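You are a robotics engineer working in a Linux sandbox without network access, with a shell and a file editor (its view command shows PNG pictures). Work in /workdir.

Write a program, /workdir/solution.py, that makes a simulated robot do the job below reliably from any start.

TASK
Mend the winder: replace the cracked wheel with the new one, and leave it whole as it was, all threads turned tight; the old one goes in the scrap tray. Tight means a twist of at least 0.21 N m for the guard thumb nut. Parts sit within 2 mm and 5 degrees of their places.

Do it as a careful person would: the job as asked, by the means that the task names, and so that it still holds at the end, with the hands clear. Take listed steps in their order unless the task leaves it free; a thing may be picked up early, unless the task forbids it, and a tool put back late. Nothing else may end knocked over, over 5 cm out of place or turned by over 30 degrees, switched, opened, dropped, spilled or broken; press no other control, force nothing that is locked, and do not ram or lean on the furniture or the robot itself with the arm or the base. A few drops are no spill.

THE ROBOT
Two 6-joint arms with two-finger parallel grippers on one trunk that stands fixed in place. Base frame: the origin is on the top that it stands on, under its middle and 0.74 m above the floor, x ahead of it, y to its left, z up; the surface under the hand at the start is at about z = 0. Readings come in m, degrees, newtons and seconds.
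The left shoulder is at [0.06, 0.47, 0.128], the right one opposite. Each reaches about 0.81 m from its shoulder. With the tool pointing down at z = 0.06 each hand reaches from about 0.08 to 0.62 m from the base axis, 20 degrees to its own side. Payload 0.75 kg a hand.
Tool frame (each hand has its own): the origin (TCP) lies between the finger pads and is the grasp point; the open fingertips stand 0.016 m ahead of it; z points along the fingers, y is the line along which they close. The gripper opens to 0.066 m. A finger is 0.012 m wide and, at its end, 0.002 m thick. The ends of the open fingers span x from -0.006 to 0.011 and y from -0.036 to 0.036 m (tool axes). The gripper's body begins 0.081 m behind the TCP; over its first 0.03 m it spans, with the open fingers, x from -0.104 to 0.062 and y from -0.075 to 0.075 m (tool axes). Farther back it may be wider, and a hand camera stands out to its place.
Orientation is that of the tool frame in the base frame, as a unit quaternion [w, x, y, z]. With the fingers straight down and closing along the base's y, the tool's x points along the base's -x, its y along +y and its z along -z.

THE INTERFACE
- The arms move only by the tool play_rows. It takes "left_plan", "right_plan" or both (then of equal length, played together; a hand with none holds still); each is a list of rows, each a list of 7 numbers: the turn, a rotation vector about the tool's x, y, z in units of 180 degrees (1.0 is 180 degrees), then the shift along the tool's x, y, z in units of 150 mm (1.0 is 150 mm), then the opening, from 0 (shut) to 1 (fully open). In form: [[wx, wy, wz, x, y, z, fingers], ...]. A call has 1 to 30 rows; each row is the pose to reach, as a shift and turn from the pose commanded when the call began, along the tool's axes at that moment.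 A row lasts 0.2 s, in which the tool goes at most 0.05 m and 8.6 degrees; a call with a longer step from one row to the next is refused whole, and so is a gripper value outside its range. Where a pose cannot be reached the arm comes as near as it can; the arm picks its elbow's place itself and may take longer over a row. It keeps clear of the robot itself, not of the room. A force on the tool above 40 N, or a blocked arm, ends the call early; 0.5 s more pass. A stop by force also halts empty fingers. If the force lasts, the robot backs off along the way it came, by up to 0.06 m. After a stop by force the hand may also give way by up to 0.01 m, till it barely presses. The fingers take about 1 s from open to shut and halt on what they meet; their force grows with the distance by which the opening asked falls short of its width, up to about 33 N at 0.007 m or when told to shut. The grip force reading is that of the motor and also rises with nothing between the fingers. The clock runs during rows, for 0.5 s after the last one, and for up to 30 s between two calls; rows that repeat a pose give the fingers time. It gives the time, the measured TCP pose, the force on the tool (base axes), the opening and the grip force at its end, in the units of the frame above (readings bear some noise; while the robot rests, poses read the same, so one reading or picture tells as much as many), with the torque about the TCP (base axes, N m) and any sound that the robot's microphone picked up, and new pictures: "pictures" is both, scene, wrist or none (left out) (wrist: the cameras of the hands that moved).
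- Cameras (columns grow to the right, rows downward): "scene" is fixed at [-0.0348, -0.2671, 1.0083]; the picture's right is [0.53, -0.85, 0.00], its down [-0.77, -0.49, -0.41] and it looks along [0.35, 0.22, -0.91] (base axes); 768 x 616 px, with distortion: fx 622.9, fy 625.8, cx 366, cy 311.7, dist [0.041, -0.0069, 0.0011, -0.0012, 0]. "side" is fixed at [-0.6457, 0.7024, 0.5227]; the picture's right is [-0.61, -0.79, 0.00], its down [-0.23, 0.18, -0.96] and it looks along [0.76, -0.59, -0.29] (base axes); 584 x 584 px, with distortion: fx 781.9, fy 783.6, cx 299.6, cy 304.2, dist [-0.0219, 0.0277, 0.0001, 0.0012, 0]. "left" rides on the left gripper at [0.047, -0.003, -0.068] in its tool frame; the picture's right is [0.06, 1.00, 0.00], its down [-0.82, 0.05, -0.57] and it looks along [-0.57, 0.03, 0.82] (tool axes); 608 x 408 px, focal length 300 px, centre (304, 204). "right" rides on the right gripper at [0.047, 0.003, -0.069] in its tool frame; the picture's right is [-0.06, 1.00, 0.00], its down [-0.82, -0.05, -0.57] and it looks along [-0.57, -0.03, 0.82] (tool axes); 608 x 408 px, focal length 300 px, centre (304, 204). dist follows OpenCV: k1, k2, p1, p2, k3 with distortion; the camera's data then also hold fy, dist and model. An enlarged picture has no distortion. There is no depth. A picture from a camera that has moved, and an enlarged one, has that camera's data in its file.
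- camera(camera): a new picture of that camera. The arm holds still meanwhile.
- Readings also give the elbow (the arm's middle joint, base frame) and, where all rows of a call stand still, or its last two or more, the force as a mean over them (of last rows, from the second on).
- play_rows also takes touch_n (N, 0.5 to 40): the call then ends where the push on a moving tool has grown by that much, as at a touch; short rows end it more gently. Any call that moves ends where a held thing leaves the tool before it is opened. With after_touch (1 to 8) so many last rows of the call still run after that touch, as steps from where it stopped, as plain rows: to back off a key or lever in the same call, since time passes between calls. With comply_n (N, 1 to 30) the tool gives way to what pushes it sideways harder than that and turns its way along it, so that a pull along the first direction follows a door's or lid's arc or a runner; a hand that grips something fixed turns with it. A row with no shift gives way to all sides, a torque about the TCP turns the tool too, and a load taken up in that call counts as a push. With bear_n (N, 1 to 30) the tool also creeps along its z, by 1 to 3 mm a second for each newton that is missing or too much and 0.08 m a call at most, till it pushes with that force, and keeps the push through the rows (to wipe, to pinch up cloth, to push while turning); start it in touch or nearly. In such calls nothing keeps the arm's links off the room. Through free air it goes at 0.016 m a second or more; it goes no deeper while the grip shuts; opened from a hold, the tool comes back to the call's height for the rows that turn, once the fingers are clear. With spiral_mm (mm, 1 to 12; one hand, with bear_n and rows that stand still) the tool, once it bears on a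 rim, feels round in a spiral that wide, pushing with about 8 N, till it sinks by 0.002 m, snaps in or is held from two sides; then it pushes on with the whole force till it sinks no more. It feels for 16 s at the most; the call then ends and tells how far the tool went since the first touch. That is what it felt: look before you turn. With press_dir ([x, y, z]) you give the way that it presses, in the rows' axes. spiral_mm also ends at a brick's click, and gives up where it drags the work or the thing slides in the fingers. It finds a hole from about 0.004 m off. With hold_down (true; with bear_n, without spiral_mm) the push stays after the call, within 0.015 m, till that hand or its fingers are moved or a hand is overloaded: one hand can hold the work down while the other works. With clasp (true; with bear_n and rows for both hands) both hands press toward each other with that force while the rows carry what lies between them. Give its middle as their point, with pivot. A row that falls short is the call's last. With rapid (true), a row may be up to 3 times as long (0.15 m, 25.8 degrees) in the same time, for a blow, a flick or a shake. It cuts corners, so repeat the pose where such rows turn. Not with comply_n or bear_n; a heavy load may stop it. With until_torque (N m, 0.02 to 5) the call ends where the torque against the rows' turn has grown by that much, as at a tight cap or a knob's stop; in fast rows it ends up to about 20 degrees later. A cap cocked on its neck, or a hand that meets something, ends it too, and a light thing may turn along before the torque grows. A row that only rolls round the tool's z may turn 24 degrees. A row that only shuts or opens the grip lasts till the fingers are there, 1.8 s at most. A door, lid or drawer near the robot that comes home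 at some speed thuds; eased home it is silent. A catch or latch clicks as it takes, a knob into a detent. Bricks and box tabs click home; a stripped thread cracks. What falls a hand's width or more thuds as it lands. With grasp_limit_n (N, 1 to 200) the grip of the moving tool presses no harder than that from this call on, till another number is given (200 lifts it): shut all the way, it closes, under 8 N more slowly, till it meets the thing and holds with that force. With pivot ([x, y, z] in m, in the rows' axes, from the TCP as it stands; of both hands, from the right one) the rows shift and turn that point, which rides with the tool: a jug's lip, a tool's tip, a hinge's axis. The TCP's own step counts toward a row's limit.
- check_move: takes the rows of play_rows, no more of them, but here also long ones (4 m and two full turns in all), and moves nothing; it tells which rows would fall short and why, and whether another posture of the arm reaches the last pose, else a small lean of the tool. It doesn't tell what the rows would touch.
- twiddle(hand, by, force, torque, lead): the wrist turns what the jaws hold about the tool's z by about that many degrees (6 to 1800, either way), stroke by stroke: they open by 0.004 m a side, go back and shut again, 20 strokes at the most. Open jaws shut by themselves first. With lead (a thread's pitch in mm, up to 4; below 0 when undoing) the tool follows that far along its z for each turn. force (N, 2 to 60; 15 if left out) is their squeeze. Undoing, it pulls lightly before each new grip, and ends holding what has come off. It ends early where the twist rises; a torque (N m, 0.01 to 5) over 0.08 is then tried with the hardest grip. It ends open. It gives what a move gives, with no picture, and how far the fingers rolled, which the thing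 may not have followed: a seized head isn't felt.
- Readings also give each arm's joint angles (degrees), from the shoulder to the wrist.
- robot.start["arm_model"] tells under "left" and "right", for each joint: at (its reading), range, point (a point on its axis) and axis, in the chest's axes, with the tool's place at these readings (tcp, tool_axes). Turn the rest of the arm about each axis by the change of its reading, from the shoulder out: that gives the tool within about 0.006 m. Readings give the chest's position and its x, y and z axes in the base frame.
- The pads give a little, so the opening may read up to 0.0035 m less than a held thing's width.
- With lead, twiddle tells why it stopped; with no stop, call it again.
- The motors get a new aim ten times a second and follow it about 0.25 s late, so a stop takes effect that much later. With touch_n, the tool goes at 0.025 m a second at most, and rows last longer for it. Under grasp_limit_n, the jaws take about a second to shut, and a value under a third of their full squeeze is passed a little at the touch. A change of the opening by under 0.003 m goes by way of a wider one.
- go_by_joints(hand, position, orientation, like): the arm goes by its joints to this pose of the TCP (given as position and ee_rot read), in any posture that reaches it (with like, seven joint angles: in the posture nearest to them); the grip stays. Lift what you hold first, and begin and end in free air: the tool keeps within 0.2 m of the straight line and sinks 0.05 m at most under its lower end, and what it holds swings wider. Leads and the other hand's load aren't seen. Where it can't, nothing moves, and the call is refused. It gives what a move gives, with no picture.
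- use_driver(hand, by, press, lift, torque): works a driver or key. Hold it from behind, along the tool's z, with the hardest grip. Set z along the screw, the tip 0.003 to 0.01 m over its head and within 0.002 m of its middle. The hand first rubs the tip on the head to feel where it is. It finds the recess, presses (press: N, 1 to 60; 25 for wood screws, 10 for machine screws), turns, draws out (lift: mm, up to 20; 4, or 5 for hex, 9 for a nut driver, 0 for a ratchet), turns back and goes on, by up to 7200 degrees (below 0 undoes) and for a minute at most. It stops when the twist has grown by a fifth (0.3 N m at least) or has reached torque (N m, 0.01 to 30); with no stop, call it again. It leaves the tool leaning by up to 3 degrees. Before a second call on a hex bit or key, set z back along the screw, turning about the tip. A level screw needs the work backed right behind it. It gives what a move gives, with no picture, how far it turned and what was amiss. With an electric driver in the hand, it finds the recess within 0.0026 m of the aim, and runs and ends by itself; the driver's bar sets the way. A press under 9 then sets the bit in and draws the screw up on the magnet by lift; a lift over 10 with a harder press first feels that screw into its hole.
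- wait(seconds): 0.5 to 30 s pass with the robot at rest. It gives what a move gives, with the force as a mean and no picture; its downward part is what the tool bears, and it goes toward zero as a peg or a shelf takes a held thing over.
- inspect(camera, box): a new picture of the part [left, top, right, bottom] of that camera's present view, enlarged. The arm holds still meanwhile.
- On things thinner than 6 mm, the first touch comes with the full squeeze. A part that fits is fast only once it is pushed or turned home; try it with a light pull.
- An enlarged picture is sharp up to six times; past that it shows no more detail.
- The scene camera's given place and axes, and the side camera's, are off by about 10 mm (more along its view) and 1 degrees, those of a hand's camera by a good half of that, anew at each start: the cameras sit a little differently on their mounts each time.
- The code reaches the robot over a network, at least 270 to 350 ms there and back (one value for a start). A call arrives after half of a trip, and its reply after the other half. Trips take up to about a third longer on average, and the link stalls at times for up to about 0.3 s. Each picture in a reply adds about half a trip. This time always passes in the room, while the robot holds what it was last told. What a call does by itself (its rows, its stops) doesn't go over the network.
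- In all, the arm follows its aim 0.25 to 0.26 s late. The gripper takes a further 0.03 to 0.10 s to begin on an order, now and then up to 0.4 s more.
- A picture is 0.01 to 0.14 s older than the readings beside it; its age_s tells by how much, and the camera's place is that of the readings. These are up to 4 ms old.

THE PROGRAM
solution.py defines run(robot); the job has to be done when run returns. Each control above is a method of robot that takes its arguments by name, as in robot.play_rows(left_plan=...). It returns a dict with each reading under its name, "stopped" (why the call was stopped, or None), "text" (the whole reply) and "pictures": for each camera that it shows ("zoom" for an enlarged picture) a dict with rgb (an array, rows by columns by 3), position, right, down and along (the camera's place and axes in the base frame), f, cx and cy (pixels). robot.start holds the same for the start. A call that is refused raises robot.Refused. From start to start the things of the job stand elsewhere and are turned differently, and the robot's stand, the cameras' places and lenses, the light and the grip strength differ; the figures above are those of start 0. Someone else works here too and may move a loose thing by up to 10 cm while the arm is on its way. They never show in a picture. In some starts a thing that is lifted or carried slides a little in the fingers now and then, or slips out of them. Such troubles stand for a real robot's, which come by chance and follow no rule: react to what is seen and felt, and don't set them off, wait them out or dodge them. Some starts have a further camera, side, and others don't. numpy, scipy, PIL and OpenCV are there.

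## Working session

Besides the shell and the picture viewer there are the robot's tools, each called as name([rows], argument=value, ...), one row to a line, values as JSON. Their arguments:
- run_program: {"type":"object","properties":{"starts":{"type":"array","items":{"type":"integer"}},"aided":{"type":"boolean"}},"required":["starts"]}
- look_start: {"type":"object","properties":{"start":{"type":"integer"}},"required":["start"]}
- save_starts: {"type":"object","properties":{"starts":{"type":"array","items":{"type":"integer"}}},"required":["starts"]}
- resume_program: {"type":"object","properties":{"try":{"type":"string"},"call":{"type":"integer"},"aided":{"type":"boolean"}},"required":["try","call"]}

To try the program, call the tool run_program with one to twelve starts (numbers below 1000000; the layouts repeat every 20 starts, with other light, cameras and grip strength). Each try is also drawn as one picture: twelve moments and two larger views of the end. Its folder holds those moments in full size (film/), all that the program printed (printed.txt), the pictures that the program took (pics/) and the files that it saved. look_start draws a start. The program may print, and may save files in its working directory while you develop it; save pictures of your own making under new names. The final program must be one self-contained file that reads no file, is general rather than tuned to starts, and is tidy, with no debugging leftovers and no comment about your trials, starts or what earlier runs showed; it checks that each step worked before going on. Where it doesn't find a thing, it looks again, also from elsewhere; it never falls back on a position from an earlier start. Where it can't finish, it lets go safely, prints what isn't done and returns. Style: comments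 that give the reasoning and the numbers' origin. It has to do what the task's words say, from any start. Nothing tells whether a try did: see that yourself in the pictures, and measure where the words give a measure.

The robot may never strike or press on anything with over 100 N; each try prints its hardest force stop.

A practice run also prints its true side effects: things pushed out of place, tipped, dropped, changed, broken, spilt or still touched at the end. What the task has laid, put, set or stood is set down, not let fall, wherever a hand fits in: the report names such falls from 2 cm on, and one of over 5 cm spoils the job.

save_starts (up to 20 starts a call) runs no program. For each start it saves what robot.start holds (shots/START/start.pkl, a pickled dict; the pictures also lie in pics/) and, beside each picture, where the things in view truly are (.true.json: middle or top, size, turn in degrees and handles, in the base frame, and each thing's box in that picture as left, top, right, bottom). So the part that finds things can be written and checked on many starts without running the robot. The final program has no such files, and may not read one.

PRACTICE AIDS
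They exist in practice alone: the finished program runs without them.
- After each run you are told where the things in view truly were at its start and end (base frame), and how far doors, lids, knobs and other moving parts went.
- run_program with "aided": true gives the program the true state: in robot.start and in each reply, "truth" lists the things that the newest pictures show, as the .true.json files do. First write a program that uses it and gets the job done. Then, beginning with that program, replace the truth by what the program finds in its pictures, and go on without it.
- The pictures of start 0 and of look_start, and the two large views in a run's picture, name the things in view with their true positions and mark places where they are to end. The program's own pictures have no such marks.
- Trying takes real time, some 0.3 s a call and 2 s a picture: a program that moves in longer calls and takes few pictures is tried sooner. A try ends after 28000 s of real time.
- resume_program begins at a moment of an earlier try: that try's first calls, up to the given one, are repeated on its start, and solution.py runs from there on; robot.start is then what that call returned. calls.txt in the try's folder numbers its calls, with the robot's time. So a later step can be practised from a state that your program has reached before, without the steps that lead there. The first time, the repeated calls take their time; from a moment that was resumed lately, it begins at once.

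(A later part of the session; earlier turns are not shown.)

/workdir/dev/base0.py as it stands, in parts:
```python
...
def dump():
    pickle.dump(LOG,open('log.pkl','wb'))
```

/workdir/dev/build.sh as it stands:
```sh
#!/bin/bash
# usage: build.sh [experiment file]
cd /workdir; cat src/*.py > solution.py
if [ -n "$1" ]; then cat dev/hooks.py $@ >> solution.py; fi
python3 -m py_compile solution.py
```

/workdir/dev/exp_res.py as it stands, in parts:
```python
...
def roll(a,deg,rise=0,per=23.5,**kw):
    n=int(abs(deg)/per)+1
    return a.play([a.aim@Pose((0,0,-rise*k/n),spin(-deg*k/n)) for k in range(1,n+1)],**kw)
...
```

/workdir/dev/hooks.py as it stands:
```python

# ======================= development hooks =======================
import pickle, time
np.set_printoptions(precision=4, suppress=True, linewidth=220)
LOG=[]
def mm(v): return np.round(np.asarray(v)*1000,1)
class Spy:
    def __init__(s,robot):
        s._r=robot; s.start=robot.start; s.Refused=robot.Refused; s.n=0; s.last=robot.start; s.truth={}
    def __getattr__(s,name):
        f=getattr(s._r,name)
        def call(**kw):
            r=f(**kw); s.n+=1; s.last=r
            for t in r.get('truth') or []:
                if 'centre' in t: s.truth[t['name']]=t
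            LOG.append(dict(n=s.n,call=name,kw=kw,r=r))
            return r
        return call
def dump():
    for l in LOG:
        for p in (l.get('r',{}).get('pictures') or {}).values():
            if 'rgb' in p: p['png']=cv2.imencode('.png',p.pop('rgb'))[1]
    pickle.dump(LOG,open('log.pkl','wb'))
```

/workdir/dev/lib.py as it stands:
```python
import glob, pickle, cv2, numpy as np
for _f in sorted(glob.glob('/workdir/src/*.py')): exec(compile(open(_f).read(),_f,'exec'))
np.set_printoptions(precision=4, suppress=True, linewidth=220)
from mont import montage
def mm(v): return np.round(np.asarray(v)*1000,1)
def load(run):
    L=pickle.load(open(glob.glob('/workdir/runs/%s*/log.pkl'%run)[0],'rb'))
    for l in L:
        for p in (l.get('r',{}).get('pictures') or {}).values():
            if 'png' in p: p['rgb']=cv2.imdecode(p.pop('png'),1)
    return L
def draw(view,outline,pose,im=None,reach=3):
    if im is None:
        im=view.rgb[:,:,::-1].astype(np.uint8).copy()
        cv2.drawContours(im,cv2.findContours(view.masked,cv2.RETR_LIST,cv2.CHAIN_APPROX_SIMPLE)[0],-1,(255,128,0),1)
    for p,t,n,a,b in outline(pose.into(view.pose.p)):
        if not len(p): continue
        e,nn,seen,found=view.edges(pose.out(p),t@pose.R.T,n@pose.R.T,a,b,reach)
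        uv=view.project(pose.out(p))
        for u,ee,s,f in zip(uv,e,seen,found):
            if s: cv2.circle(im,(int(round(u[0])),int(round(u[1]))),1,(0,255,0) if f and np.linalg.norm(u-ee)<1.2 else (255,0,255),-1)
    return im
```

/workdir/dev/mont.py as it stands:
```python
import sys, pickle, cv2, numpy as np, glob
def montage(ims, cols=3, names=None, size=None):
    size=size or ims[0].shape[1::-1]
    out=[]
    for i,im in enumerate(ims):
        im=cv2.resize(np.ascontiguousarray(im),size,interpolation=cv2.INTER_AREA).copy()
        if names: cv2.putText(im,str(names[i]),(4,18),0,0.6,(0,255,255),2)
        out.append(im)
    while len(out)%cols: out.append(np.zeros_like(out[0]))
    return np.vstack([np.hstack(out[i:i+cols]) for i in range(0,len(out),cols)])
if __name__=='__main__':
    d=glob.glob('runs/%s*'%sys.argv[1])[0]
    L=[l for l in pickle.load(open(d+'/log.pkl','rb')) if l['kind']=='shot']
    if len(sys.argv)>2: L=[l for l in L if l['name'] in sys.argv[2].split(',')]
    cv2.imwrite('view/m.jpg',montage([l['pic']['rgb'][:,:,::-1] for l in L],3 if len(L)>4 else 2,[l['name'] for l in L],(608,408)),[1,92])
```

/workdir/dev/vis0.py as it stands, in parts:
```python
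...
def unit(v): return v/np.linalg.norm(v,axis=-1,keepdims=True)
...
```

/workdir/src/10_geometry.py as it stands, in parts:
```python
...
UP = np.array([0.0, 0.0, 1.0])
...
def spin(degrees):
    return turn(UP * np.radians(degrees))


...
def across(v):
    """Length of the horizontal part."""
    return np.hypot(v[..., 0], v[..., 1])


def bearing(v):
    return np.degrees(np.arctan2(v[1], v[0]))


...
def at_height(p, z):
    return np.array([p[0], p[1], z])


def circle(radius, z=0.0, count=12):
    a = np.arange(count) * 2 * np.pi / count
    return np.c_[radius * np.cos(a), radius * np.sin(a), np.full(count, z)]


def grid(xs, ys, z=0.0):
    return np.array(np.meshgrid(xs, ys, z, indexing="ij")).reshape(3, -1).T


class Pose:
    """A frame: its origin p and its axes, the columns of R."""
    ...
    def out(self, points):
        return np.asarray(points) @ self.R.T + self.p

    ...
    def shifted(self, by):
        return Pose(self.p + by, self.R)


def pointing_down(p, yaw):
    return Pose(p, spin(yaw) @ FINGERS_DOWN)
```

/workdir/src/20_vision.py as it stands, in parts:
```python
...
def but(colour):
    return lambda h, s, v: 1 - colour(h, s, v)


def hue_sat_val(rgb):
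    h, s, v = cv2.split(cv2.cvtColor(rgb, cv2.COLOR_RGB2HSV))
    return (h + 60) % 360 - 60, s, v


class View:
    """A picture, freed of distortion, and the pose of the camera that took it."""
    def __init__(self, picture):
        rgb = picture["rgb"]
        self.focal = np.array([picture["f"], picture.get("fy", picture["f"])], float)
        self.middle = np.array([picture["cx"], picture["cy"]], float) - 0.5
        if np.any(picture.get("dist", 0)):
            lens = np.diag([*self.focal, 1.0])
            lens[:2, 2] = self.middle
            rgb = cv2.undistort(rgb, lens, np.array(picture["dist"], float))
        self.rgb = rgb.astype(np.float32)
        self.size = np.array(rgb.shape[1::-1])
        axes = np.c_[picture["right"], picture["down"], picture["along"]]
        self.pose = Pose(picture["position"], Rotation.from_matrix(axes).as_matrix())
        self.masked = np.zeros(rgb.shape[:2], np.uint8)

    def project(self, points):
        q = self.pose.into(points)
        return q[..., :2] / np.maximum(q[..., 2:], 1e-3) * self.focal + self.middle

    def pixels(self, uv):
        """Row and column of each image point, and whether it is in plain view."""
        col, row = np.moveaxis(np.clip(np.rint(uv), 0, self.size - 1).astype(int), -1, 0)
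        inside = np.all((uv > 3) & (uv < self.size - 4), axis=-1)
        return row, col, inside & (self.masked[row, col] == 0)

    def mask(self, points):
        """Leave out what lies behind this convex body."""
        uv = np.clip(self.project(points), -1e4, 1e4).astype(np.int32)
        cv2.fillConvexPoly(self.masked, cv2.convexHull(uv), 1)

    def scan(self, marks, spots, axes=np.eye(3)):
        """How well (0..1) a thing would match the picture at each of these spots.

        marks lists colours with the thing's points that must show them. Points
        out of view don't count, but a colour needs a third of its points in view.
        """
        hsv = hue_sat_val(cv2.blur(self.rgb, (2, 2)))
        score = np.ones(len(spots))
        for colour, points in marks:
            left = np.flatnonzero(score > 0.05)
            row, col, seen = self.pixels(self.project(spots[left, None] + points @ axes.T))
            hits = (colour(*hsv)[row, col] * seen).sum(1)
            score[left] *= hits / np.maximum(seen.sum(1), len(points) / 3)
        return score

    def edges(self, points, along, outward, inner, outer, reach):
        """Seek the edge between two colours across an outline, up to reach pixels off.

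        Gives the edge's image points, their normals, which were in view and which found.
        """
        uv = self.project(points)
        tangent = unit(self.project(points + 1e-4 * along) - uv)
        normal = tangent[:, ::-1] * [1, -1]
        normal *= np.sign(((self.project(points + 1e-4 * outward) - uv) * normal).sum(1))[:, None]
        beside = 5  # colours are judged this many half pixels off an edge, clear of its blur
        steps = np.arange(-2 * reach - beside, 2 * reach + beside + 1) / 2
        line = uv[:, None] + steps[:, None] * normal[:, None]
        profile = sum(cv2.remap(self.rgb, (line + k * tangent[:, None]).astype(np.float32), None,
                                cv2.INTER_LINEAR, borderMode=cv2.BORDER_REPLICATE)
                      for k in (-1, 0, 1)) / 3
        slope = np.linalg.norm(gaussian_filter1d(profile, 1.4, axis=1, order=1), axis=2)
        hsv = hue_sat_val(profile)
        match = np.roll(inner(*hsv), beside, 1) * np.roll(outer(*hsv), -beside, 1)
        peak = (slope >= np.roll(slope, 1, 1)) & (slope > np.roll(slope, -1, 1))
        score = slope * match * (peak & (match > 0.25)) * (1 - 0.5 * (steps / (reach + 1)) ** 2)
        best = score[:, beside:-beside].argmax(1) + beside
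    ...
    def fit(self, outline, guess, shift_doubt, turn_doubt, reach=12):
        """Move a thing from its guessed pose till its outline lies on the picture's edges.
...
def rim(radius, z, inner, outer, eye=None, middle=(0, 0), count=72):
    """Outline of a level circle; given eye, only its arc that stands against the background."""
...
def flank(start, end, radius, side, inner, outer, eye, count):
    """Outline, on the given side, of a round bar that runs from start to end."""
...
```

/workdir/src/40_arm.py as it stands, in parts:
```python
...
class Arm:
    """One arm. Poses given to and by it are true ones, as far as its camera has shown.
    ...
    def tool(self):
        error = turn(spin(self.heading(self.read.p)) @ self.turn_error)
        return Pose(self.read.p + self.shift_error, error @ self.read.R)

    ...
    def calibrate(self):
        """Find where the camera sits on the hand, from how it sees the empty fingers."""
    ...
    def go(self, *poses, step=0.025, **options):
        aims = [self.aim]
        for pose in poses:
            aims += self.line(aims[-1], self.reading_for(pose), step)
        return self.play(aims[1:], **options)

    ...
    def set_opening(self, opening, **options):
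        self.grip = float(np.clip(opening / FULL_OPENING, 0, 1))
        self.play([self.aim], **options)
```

```bash
cd /workdir; cat > dev/starts.py <<'E'
from lib import *
import json
def start(s):
    st=pickle.load(open('/workdir/shots/%d/start.pkl'%s,'rb'))
    tr={}
    for f in sorted(glob.glob('/workdir/shots/%d/pics/*.true.json'%s)):
        j=json.load(open(f))
        for t in (j if isinstance(j,list) else j.get('things',j)):
            if 'centre' in t: tr[t['name']]=t
    return st,tr
if __name__=='__main__':
    ims=[]
    for s in range(20):
        st,tr=start(s)
        print(s,'L',st['left_position'],'R',st['right_position'],'cam',np.round(st['pictures']['scene']['position'],2),'side' in st['pictures'],'sp',tr['wheel guard']['centre'][:2],'wh',tr.get('new wheel',{}).get('centre',[0,0])[:2],'leaf',tr['leaflet']['centre'][:2],tr['leaflet']['yaw'])
        ims.append(st['pictures']['scene']['rgb'][:,:,::-1])
    cv2.imwrite('view/m.jpg',montage(ims,5,list(range(20)),(384,308)),[1,88])
E
python3 dev/starts.py
```

```text
0 L [0.2969, 0.1921, 0.2552] R [0.3006, -0.4701, 0.325] cam [-0.03 -0.27  1.01] True sp [0.295, 0.08] wh [0.298, 0.292] leaf [0.547, 0.097] -87.0
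1 L [0.3244, 0.139, 0.2546] R [0.322, -0.1441, 0.2543] cam [0.06 0.25 1.32] True sp [0.295, -0.02] wh [0.414, 0.244] leaf [0.473, -0.075] -84.0
2 L [0.2907, 0.3007, 0.3378] R [0.3008, -0.47, 0.325] cam [-0.04 -0.14  1.05] True sp [0.195, 0.08] wh [0.213, 0.273] leaf [0.463, 0.128] -86.0
3 L [0.3162, 0.2742, 0.3232] R [0.2868, -0.0353, 0.2534] cam [0.08 0.08 0.96] True sp [0.245, 0.08] wh [0.318, 0.226] leaf [0.499, 0.126] -81.0
4 L [0.2688, 0.1053, 0.2994] R [0.327, -0.1325, 0.2543] cam [-0.22 -0.34  1.27] True sp [0.145, -0.02] wh [0.169, 0.259] leaf [0.369, 0.083] -78.0
5 L [0.3151, 0.1598, 0.2546] R [0.3362, -0.1074, 0.2542] cam [-0.12 -0.08  0.91] True sp [0.295, 0.03] wh [0.158, 0.1] leaf [0.513, -0.011] -76.0
6 L [0.3299, 0.1247, 0.2541] R [0.301, -0.1843, 0.2554] cam [0.01 0.19 0.93] True sp [0.195, 0.03] wh [0.317, -0.029] leaf [0.475, 0.009] -89.0
7 L [0.2727, 0.3172, 0.3484] R [0.3006, -0.4697, 0.3254] cam [-0.16 -0.03  1.07] True sp [0.145, 0.08] wh [0.226, 0.306] leaf [0.372, 0.101] -90.0
8 L [0.3048, 0.1788, 0.2553] R [0.3492, -0.0565, 0.253] cam [-0.17 -0.11  0.92] True sp [0.145, 0.03] wh [0.171, 0.244] leaf [0.374, -0.009] -83.0
9 L [0.3211, 0.3211, 0.2804] R [0.3007, -0.4699, 0.3253] cam [-0.08 -0.02  1.05] True sp [0.245, 0.08] wh [0.32, 0.324] leaf [0.473, 0.049] -101.0
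10 L [0.3453, 0.0721, 0.2539] R [0.3136, -0.1617, 0.2547] cam [0.28 0.09 0.95] True sp [0.245, 0.03] wh [0.151, -0.029] leaf [0.504, -0.057] -91.0
11 L [0.3248, 0.1382, 0.2548] R [0.3346, -0.1124, 0.2543] cam [-0.07 -0.04  0.98] True sp [0.245, -0.02] wh [0.234, 0.3] leaf [0.512, 0.096] -95.0
12 L [0.2976, 0.19, 0.2553] R [0.3224, -0.1428, 0.2548] cam [ 0.01 -0.16  0.91] True sp [0.295, 0.08] wh [0.371, 0.009] leaf [0.543, 0.099] -81.0
13 L [0.3046, 0.179, 0.255] R [0.3465, -0.0697, 0.2531] cam [-0.14  0.05  0.96] True sp [0.195, 0.03] wh [0.182, 0.314] leaf [0.404, 0.014] -79.0
14 L [0.2871, 0.0268, 0.2535] R [0.3154, -0.2746, 0.3264] cam [-0.16 -0.48  1.28] True sp [0.245, -0.07] wh [0.125, 0.104] leaf [0.484, 0.017] -86.0
15 L [0.3388, 0.4047, 0.3356] R [0.3009, -0.4701, 0.3252] cam [-0.31 -0.26  1.41] True sp [0.145, 0.08] wh [0.15, 0.278] leaf [0.373, 0.154] -85.0
16 L [0.3476, 0.3898, 0.2553] R [0.3006, -0.4697, 0.3254] cam [-0.16  0.08  1.1 ] True sp [0.145, 0.08] wh [0.072, 0.254] leaf [0.376, 0.089] -89.0
17 L [0.3426, 0.0824, 0.2535] R [0.3125, -0.1645, 0.2551] cam [ 0.06 -0.03  1.  ] True sp [0.195, -0.02] wh [0.289, 0.222] leaf [0.371, -0.069] -85.0
18 L [0.2553, 0.3322, 0.369] R [0.3006, -0.4691, 0.3255] cam [ 0.04 -0.01  1.12] True sp [0.145, 0.08] wh [0.162, 0.35] leaf [0.354, 0.205] -79.0
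19 L [0.3422, 0.0841, 0.2534] R [0.2855, -0.2089, 0.3034] cam [-0.05  0.22  0.97] True sp [0.195, -0.02] wh [0.136, 0.145] leaf [0.436, 0.078] -92.0
```

View /workdir/view/m.jpg

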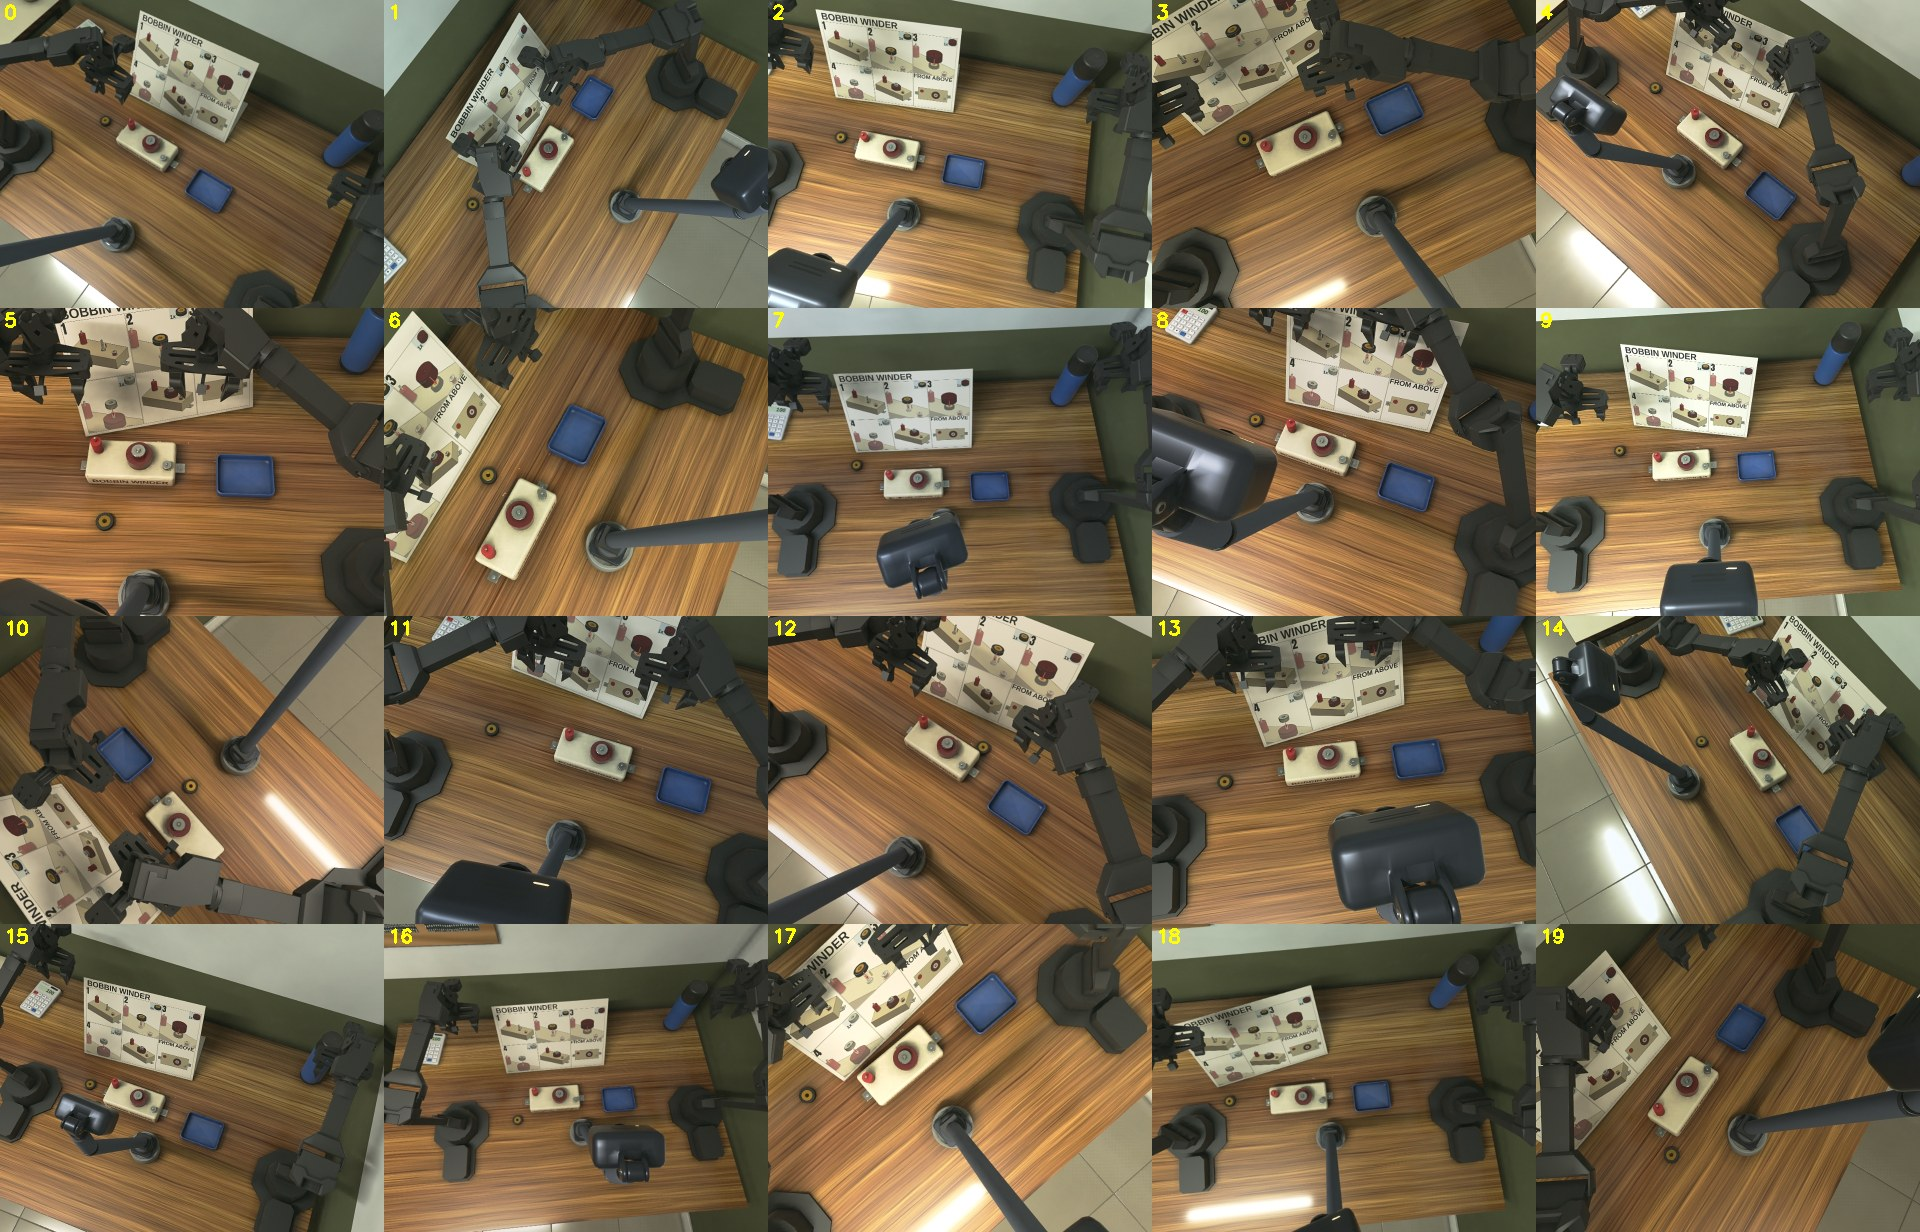

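```bash
cd /workdir; python3 - <<'E'
import re
s=open('src/20_vision.py').read()
old=s[s.index("    def scan(self"):s.index("    def edges(self")]
new='''    def scan(self, marks, spots, axes=np.eye(3)):
        """How well (0..1) a thing would match the picture at each of these spots.

        marks lists colours with the thing's points that must show them. Points
        out of view don't count, but a colour needs a third of its points in view.
        """
        score = np.ones(len(spots))
        for colour, points in marks:
            if colour not in self.layers:
                self.layers[colour] = colour(*hue_sat_val(cv2.blur(self.rgb, (2, 2))))
            left = np.flatnonzero(score > 0.15)
            row, col, seen = self.pixels(self.project(spots[left, None] + points @ axes.T))
            hits = (self.layers[colour][row, col] * seen).sum(1)
            score[score <= 0.15] = 0
            score[left] *= hits / np.maximum(seen.sum(1), len(points) / 3)
        return score

    def candidates(self, marks, spots, yaws=(0,), count=3):
        """The best matching poses, at least 2 cm apart, with their scores."""
        scores = np.array([self.scan(marks, spots, spin(yaw)) for yaw in yaws])
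        score, found = scores.max(0), []
        while len(found) < count and score.max() > 0.2:
            best = score.argmax()
            found.append((Pose(spots[best], spin(yaws[scores[:, best].argmax()])), score[best]))
            score = score * (across(spots - spots[best]) > 0.02)
        return found

    def box_round(self, point, radius):
        """The part of the picture that holds this ball, at most six times enlarged."""
        half_height = radius * self.focal[1] / np.linalg.norm(point - self.pose.p)
        half = self.size / 2 * np.clip(2 * half_height / self.size[1], 1 / 6, 1)
        middle = np.clip(self.project(point), half, self.size - half)
        return [int(round(edge)) for edge in (*(middle - half), *(middle + half))]

'''
s=s.replace(old,new).replace("        self.masked = np.zeros(rgb.shape[:2], np.uint8)\n","        self.masked = np.zeros(rgb.shape[:2], np.uint8)\n        self.layers = {}\n")
s+='''

def polygon(corners, inner, outer, count):
    """Outline of a flat, convex shape; outer gives the colour beyond each of its sides."""
    corners = np.array(corners, float)
    stretches = []
    for start, end, beyond in zip(corners, np.roll(corners, -1, 0), outer):
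        points = np.linspace(start, end, count + 4)[2:-2]
        stretches.append((points, np.tile(unit(end - start), (count, 1)),
                          np.tile(unit((start + end) / 2 - corners.mean(0)), (count, 1)), inner, beyond))
    return stretches
'''
open('src/20_vision.py','w').write(s)
E
cat > src/30_things.py <<'E'

# ---------------------------------------------------------------- the things
# Sizes are measured from enlarged pictures. The winder's frame lies on the
# bench under the spindle, with y toward the spool. The leaflet's lies under
# the middle of its ridge, with x away from its printed face.

BODY_X, BODY_Y, BODY_TOP, BODY_ROUNDING = (-0.0475, 0.0475), (-0.0798, 0.120), 0.0472, 0.009
SPOOL, SPOOL_RADIUS, SPOOL_TOP = (0.020, 0.0951), 0.0119, 0.0866
BOBBIN, BOBBIN_RADIUS, BOBBIN_TOP = (-0.020, -0.062), 0.0099, 0.0627
SPINDLE_TIP = 0.0925
TRAY_X, TRAY_Y, TRAY_RIM, TRAY_WALL, TRAY_FLOOR = (-0.05, 0.05), (-0.065, 0.065), 0.025, 0.007, 0.004
LEAFLET_FOOT, LEAFLET_END, LEAFLET_RIDGE = 0.0965, 0.21, 0.265


def border(xs, ys, z, grow=0.0):
    """Points round a rectangle that is grown by that much."""
    (x0, x1), (y0, y1) = np.add(xs, (-grow, grow)), np.add(ys, (-grow, grow))
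    return np.vstack([grid((x0, x1), np.linspace(y0, y1, 9), z), grid(np.linspace(x0, x1, 6)[1:-1], (y0, y1), z)])


def winder_outline(eye):
    """The body's rounded upper edges, the spool and the bobbin."""
    r = BODY_ROUNDING
    (x0, x1), (y0, y1), z = np.add(BODY_X, (r, -r)), np.add(BODY_Y, (r, -r)), BODY_TOP - r
    stretches = []
    for start, end, side, count in (((x0, y0, z), (x0, y1, z), (-1, 0, 0), 50),
                                    ((x1, y0, z), (x1, y1, z), (1, 0, 0), 50),
                                    ((x0, y0, z), (x1, y0, z), (0, -1, 0), 25),
                                    ((x0, y1, z), (x1, y1, z), (0, 1, 0), 25)):
        if (eye - start) @ side < r:  # else the wall below this edge shows, and hides its outline
            stretches.append(flank(start, end, r, side + 0.2 * UP, cream, wood, eye, count))
    sideways = np.cross(UP, eye - [*SPOOL, 0])
    if across(sideways) > 0.03:
        stretches += [flank((*SPOOL, 0.054), (*SPOOL, 0.084), SPOOL_RADIUS, side, red, but(red), eye, 10)
                      for side in (sideways, -sideways)]
    return stretches + [rim(SPOOL_RADIUS, SPOOL_TOP, red, but(red), eye, SPOOL, 36),
                        rim(BOBBIN_RADIUS, BOBBIN_TOP, steel, but(steel), eye, BOBBIN, 36)]


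def tray_outline(eye):
    corners = grid(TRAY_X, TRAY_Y, TRAY_RIM - 0.001)[[0, 1, 3, 2]]
    sides = polygon(corners, blue, [but(blue)] * 4, 20)
    return [side for side in sides if (eye - side[0][0]) @ side[2][0] < 0]


def on_leaflet(ys, heights):
    points = grid(0.0, ys, heights)
    points[:, 0] = LEAFLET_FOOT * (points[:, 2] / LEAFLET_RIDGE - 1)
    return points


def leaflet_outline(eye):
    corners = on_leaflet((-LEAFLET_END, LEAFLET_END), (0.0, LEAFLET_RIDGE))[[0, 2, 3, 1]]
    return polygon(corners, paper, [wood] + [but(paper)] * 3, 30)


WINDER_MARKS = [(cream, border(BODY_X, BODY_Y, BODY_TOP, -0.008)),
                (but(cream), border(BODY_X, BODY_Y, 0.02, 0.02))]
SPOOL_MARK = (red, circle(0.007, SPOOL_TOP - 0.003, 8) + [*SPOOL, 0])
TRAY_MARKS = [(blue, border(TRAY_X, TRAY_Y, TRAY_RIM, -0.008)),
              (but(blue), border(TRAY_X, TRAY_Y, 0.015, 0.012))]
LEAFLET_MARKS = [(paper, on_leaflet(np.linspace(-0.195, 0.195, 9), (0.015, 0.12))),
                 (wood, grid(-LEAFLET_FOOT - 0.015, np.linspace(-0.2, 0.2, 12))),
                 (but(paper), on_leaflet((-0.23, 0.23), (0.01, 0.04, 0.08, 0.14, 0.2))),
                 (paper, on_leaflet((-0.195, 0.195), (0.04, 0.08, 0.14, 0.2)))]
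LEAFLET_HULL = np.vstack([on_leaflet((-LEAFLET_END, LEAFLET_END), (0.0, LEAFLET_RIDGE)),
                          grid(LEAFLET_FOOT, (-LEAFLET_END, LEAFLET_END))])


class Part:
    """A round part of the stack. Its frame lies in the middle of its top face."""

    def __init__(self, name, radius, height, seat, marks, outline):
        self.name, self.radius, self.height = name, radius, height
        self.seated_top = seat + height
        self.marks, self.outline = marks, outline
        self.pose = None  # where it was last seen or left

    def hull(self, margin=0.001):
        return np.vstack([circle(self.radius + margin, z, 24) for z in (margin, -self.height)])


def make_nut():
    return Part("thumb nut", 0.0155, 0.0145, 0.072,
                [(steel, np.vstack([circle(0.008), circle(0.0125)])), (but(steel), circle(0.0205, -0.004, 16))],
                lambda eye: [rim(0.0152, -0.0004, steel, but(steel))])


def make_guard():
    return Part("guard", 0.029, 0.026, 0.046,
                [(red, np.vstack([circle(0.021), circle(0.026)])), (but(red), circle(0.037, -0.008, 16))],
                lambda eye: [rim(0.029, -0.0005, red, but(red), eye if across(eye) > 0.059 else None, count=90)])


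def make_wheel(name):
    return Part(name, 0.019, 0.013, 0.0515,
                [(black, circle(0.016)), (yellow, circle(0.009)), (but(black), circle(0.027, -0.005, 16))],
                lambda eye: [rim(0.0129, 0.0, yellow, black), rim(0.019, -0.001, black, but(black), eye)])
E
cat > dev/scene0.py <<'E'
from starts import *
import time,sys
ims=[]
def bench(step,z=0.): return grid(np.arange(-.05,.7,step),np.arange(-.5,.5,step),z)
for s in range(20):
    st,tr=start(s); v=View(st['pictures']['scene']); t=time.time(); out='%2d'%s
    c=v.candidates(LEAFLET_MARKS,bench(.014),np.arange(-45,46,5),1)
    L,sh=v.fit(leaflet_outline,c[0][0],(.02,.02,.005),(.5,.5,4),16)
    out+=' leaf %.2f %.2f %s %.1f'%(c[0][1],sh,mm(L.p-at_height(tr['leaflet']['centre'],0)).round(),bearing(L.R[:,0])-90-tr['leaflet']['yaw'])
    im=draw(v,leaflet_outline,L); v.mask(L.out(LEAFLET_HULL))
    c=v.candidates([SPOOL_MARK]+WINDER_MARKS,bench(.005),np.arange(-180,180,5),2)
    W,sh=v.fit(winder_outline,c[0][0],(.01,.01,.001),(.3,.3,4),6); e=W.p-at_height(tr['wheel guard']['centre'],0)
    out+=' | W %s %.2f %s %.1f'%(np.round([k[1] for k in c],2),sh,mm(e).round(),bearing(W.R[:,0])); draw(v,winder_outline,W,im)
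    c=v.candidates(TRAY_MARKS,bench(.007),np.arange(-90,90,10),2)
    T,sh=v.fit(tray_outline,c[0][0],(.01,.01,.001),(.3,.3,8),6); draw(v,tray_outline,T,im)
    out+=' | T %s %.2f %s %.0f'%(np.round([k[1] for k in c],2),sh,mm(T.p-e-at_height(tr['scrap tray']['centre'],0))[:2].round(),bearing(T.R[:,0]))
    w=make_wheel('n'); c=v.candidates(w.marks,bench(.002,.013))
    out+=' | wh %s %s'%(np.round([k[1] for k in c],2),c and mm(c[0][0].p-e-tr['new wheel']['centre'])[:2].round())
    print(re.sub(r'\s+',' ',out) if (re:=__import__('re')) else '',round(time.time()-t,1))
    ims.append(im)
E
python3 dev/scene0.py
```

```text
 0 leaf 0.94 0.47 [ 18. -13. -0.] -1.3 | W [0.87 0.61] 0.77 [12. -1. 0.] -1.1 | T [1. 0.65] 0.95 [-3. -7.] -1 | wh [0.78 0.28 0.25] [ 4. -1.] 4.5
 1 leaf 0.34 0.42 [-492. 337. 0.] 19.3 | W [0.85 0.55] 0.69 [3. 5. 0.] 0.1 | T [1. 0.62] 1.00 [3. 5.] 1 | wh [1. 0.23 0.23] [-3. -1.] 3.5Traceback (most recent call last):
  File "/workdir/dev/scene0.py", line 16, in <module>
    out+=' | T %s %.2f %s %.0f'%(np.round([k[1] for k in c],2),sh,mm(T.p-e-at_height(tr['scrap tray']['centre'],0))[:2].round(),bearing(T.R[:,0]))
                                                                                     ~~^^^^^^^^^^^^^^
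KeyError: 'scrap tray'
```

```bash
cd /workdir; sed -i "s/at_height(tr\['scrap tray'\]\['centre'\],0)/at_height(tr['wheel guard']['centre'],0)-[-.02,-.24,0]/" dev/scene0.py; python3 dev/scene0.py; cat > dev/exp6.py <<'E'
def run(robot):
    robot=Spy(robot)
    try: main(robot)
    finally: dump()
def main(robot):
    for side,sg in (('left',1),('right',-1)):
        a=Arm(robot,side)
        first=a.tool.shifted([-.06,0,0]); first.p[2]=max(first.p[2],.29); first.p[1]+=.04*sg*(abs(first.p[1])<.3)
        a.go(first,pointing_down((.24,.43*sg,.31),0)); a.set_opening(.05); a.set_opening(.066); print(side,a.calibrate(),mm(a.mount.p),a.reply['stopped'])
    robot.camera(camera='scene')
E
dev/build.sh dev/exp6.py
```

```text
 0 leaf 0.94 0.47 [ 18. -13. -0.] -1.3 | W [0.87 0.61] 0.77 [12. -1. 0.] -1.1 | T [1. 0.65] 0.95 [-3. -7.] -1 | wh [0.78 0.28 0.25] [ 4. -1.] 4.7
 1 leaf 0.34 0.42 [-492. 337. 0.] 19.3 | W [0.85 0.55] 0.69 [3. 5. 0.] 0.1 | T [1. 0.62] 1.00 [3. 5.] 1 | wh [1. 0.23 0.23] [-3. -1.] 3.5
 2 leaf 0.93 0.54 [-11. 10. -2.] -0.8 | W [0.88 0.62] 0.68 [-15. 12. -0.] -0.8 | T [1. 0.62] 0.65 [-1. -4.] -0 | wh [0.92 0.24 0.23] [2. 1.] 3.4
 3 leaf 0.58 0.18 [-511. 200. -0.] -25.7 | W [0.94 0.5 ] 0.82 [-9. 3. -0.] -0.3 | T [1. 0.65] 1.00 [0. 3.] 0 | wh [1. 0.49 0.27] [-1. -1.] 3.2
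 4 leaf 0.78 0.42 [22. 19. 1.] -0.1 | W [0.89 0.81] 0.81 [15. 21. 0.] -0.5 | T [1. 0.65] 1.00 [-1. -4.] -0 | wh [0.73 0.61 0.22] [4. 2.] 3.0
 5 leaf 0.37 0.43 [22. -3. 6.] -0.8 | W [0.84 0.61] 0.75 [20. -0. 0.] -0.4 | T [1. 0.65] 1.00 [-2. -5.] -1 | wh [0.98 0.25 0.23] [-2. -2.] 2.9
 6 leaf 0.67 0.45 [-4. 34. -0.] 0.1 | W [0.95 0.54] 0.65 [-5. 18. 0.] 0.4 | T [1. 0.63] 1.00 [3. 6.] 1 | wh [0.99 0.35 0.3 ] [-2. 5.] 2.9
 7 leaf 0.97 0.57 [ 8. -6. -4.] 0.2 | W [0.88 0.58] 0.70 [ 1. -9. 0.] 0.6 | T [1. 0.65] 1.00 [3. 1.] 0 | wh [1. 0.28 0.22] [-1. -1.] 2.9
 8 leaf 0.85 0.42 [18. 9. 0.] -0.3 | W [0.86 0.63] 0.73 [12. 12. -0.] 0.1 | T [1. 0.65] 1.00 [ 1. -5.] 0 | wh [0.81 0.2 ] [-1. 0.] 2.8
 9 leaf 0.94 0.55 [ 2. -20. -4.] -0.3 | W [0.89 0.59] 0.66 [ -3. -20. 0.] -0.2 | T [1. 0.65] 0.97 [0. 2.] -0 | wh [0.69 0.32 0.24] [-1. -4.] 2.9
10 leaf 0.69 0.21 [-418. 389. 0.] 4.5 | W [0.56 0.51] 0.44 [278. 172. 0.] 140.0 | T [1. 0.65] 0.97 [-271. -168.] 0 | wh [0.97 0.34 0.21] [-275. -167.] 3.2
11 leaf 0.45 0.60 [ -3. -10. 0.] 0.3 | W [0.93 0.54] 0.70 [ -5. -11. 0.] 0.4 | T [1. 0.65] 1.00 [ 3. -5.] 1 | wh [1. 0.29 0.24] [-3. -1.] 3.1
12 leaf 0.39 0.17 [105. -7. -0.] -48.8 | W [0.88 0.67] 0.77 [ 2. -10. -0.] 0.8 | T [1. 0.62] 0.93 [6. 6.] 1 | wh [0.89 0.21] [1. 3.] 3.1
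13 leaf 0.83 0.50 [15. -8. -0.] 0.1 | W [0.9 0.58] 0.79 [11. -9. 0.] -0.3 | T [1. 0.68] 1.00 [ 0. -3.] 0 | wh [1. 0.31 0.23] [-1. 1.] 3.6
Traceback (most recent call last):
  File "/workdir/dev/scene0.py", line 8, in <module>
    L,sh=v.fit(leaflet_outline,c[0][0],(.02,.02,.005),(.5,.5,4),16)
                               ~^^^
IndexError: list index out of range
```

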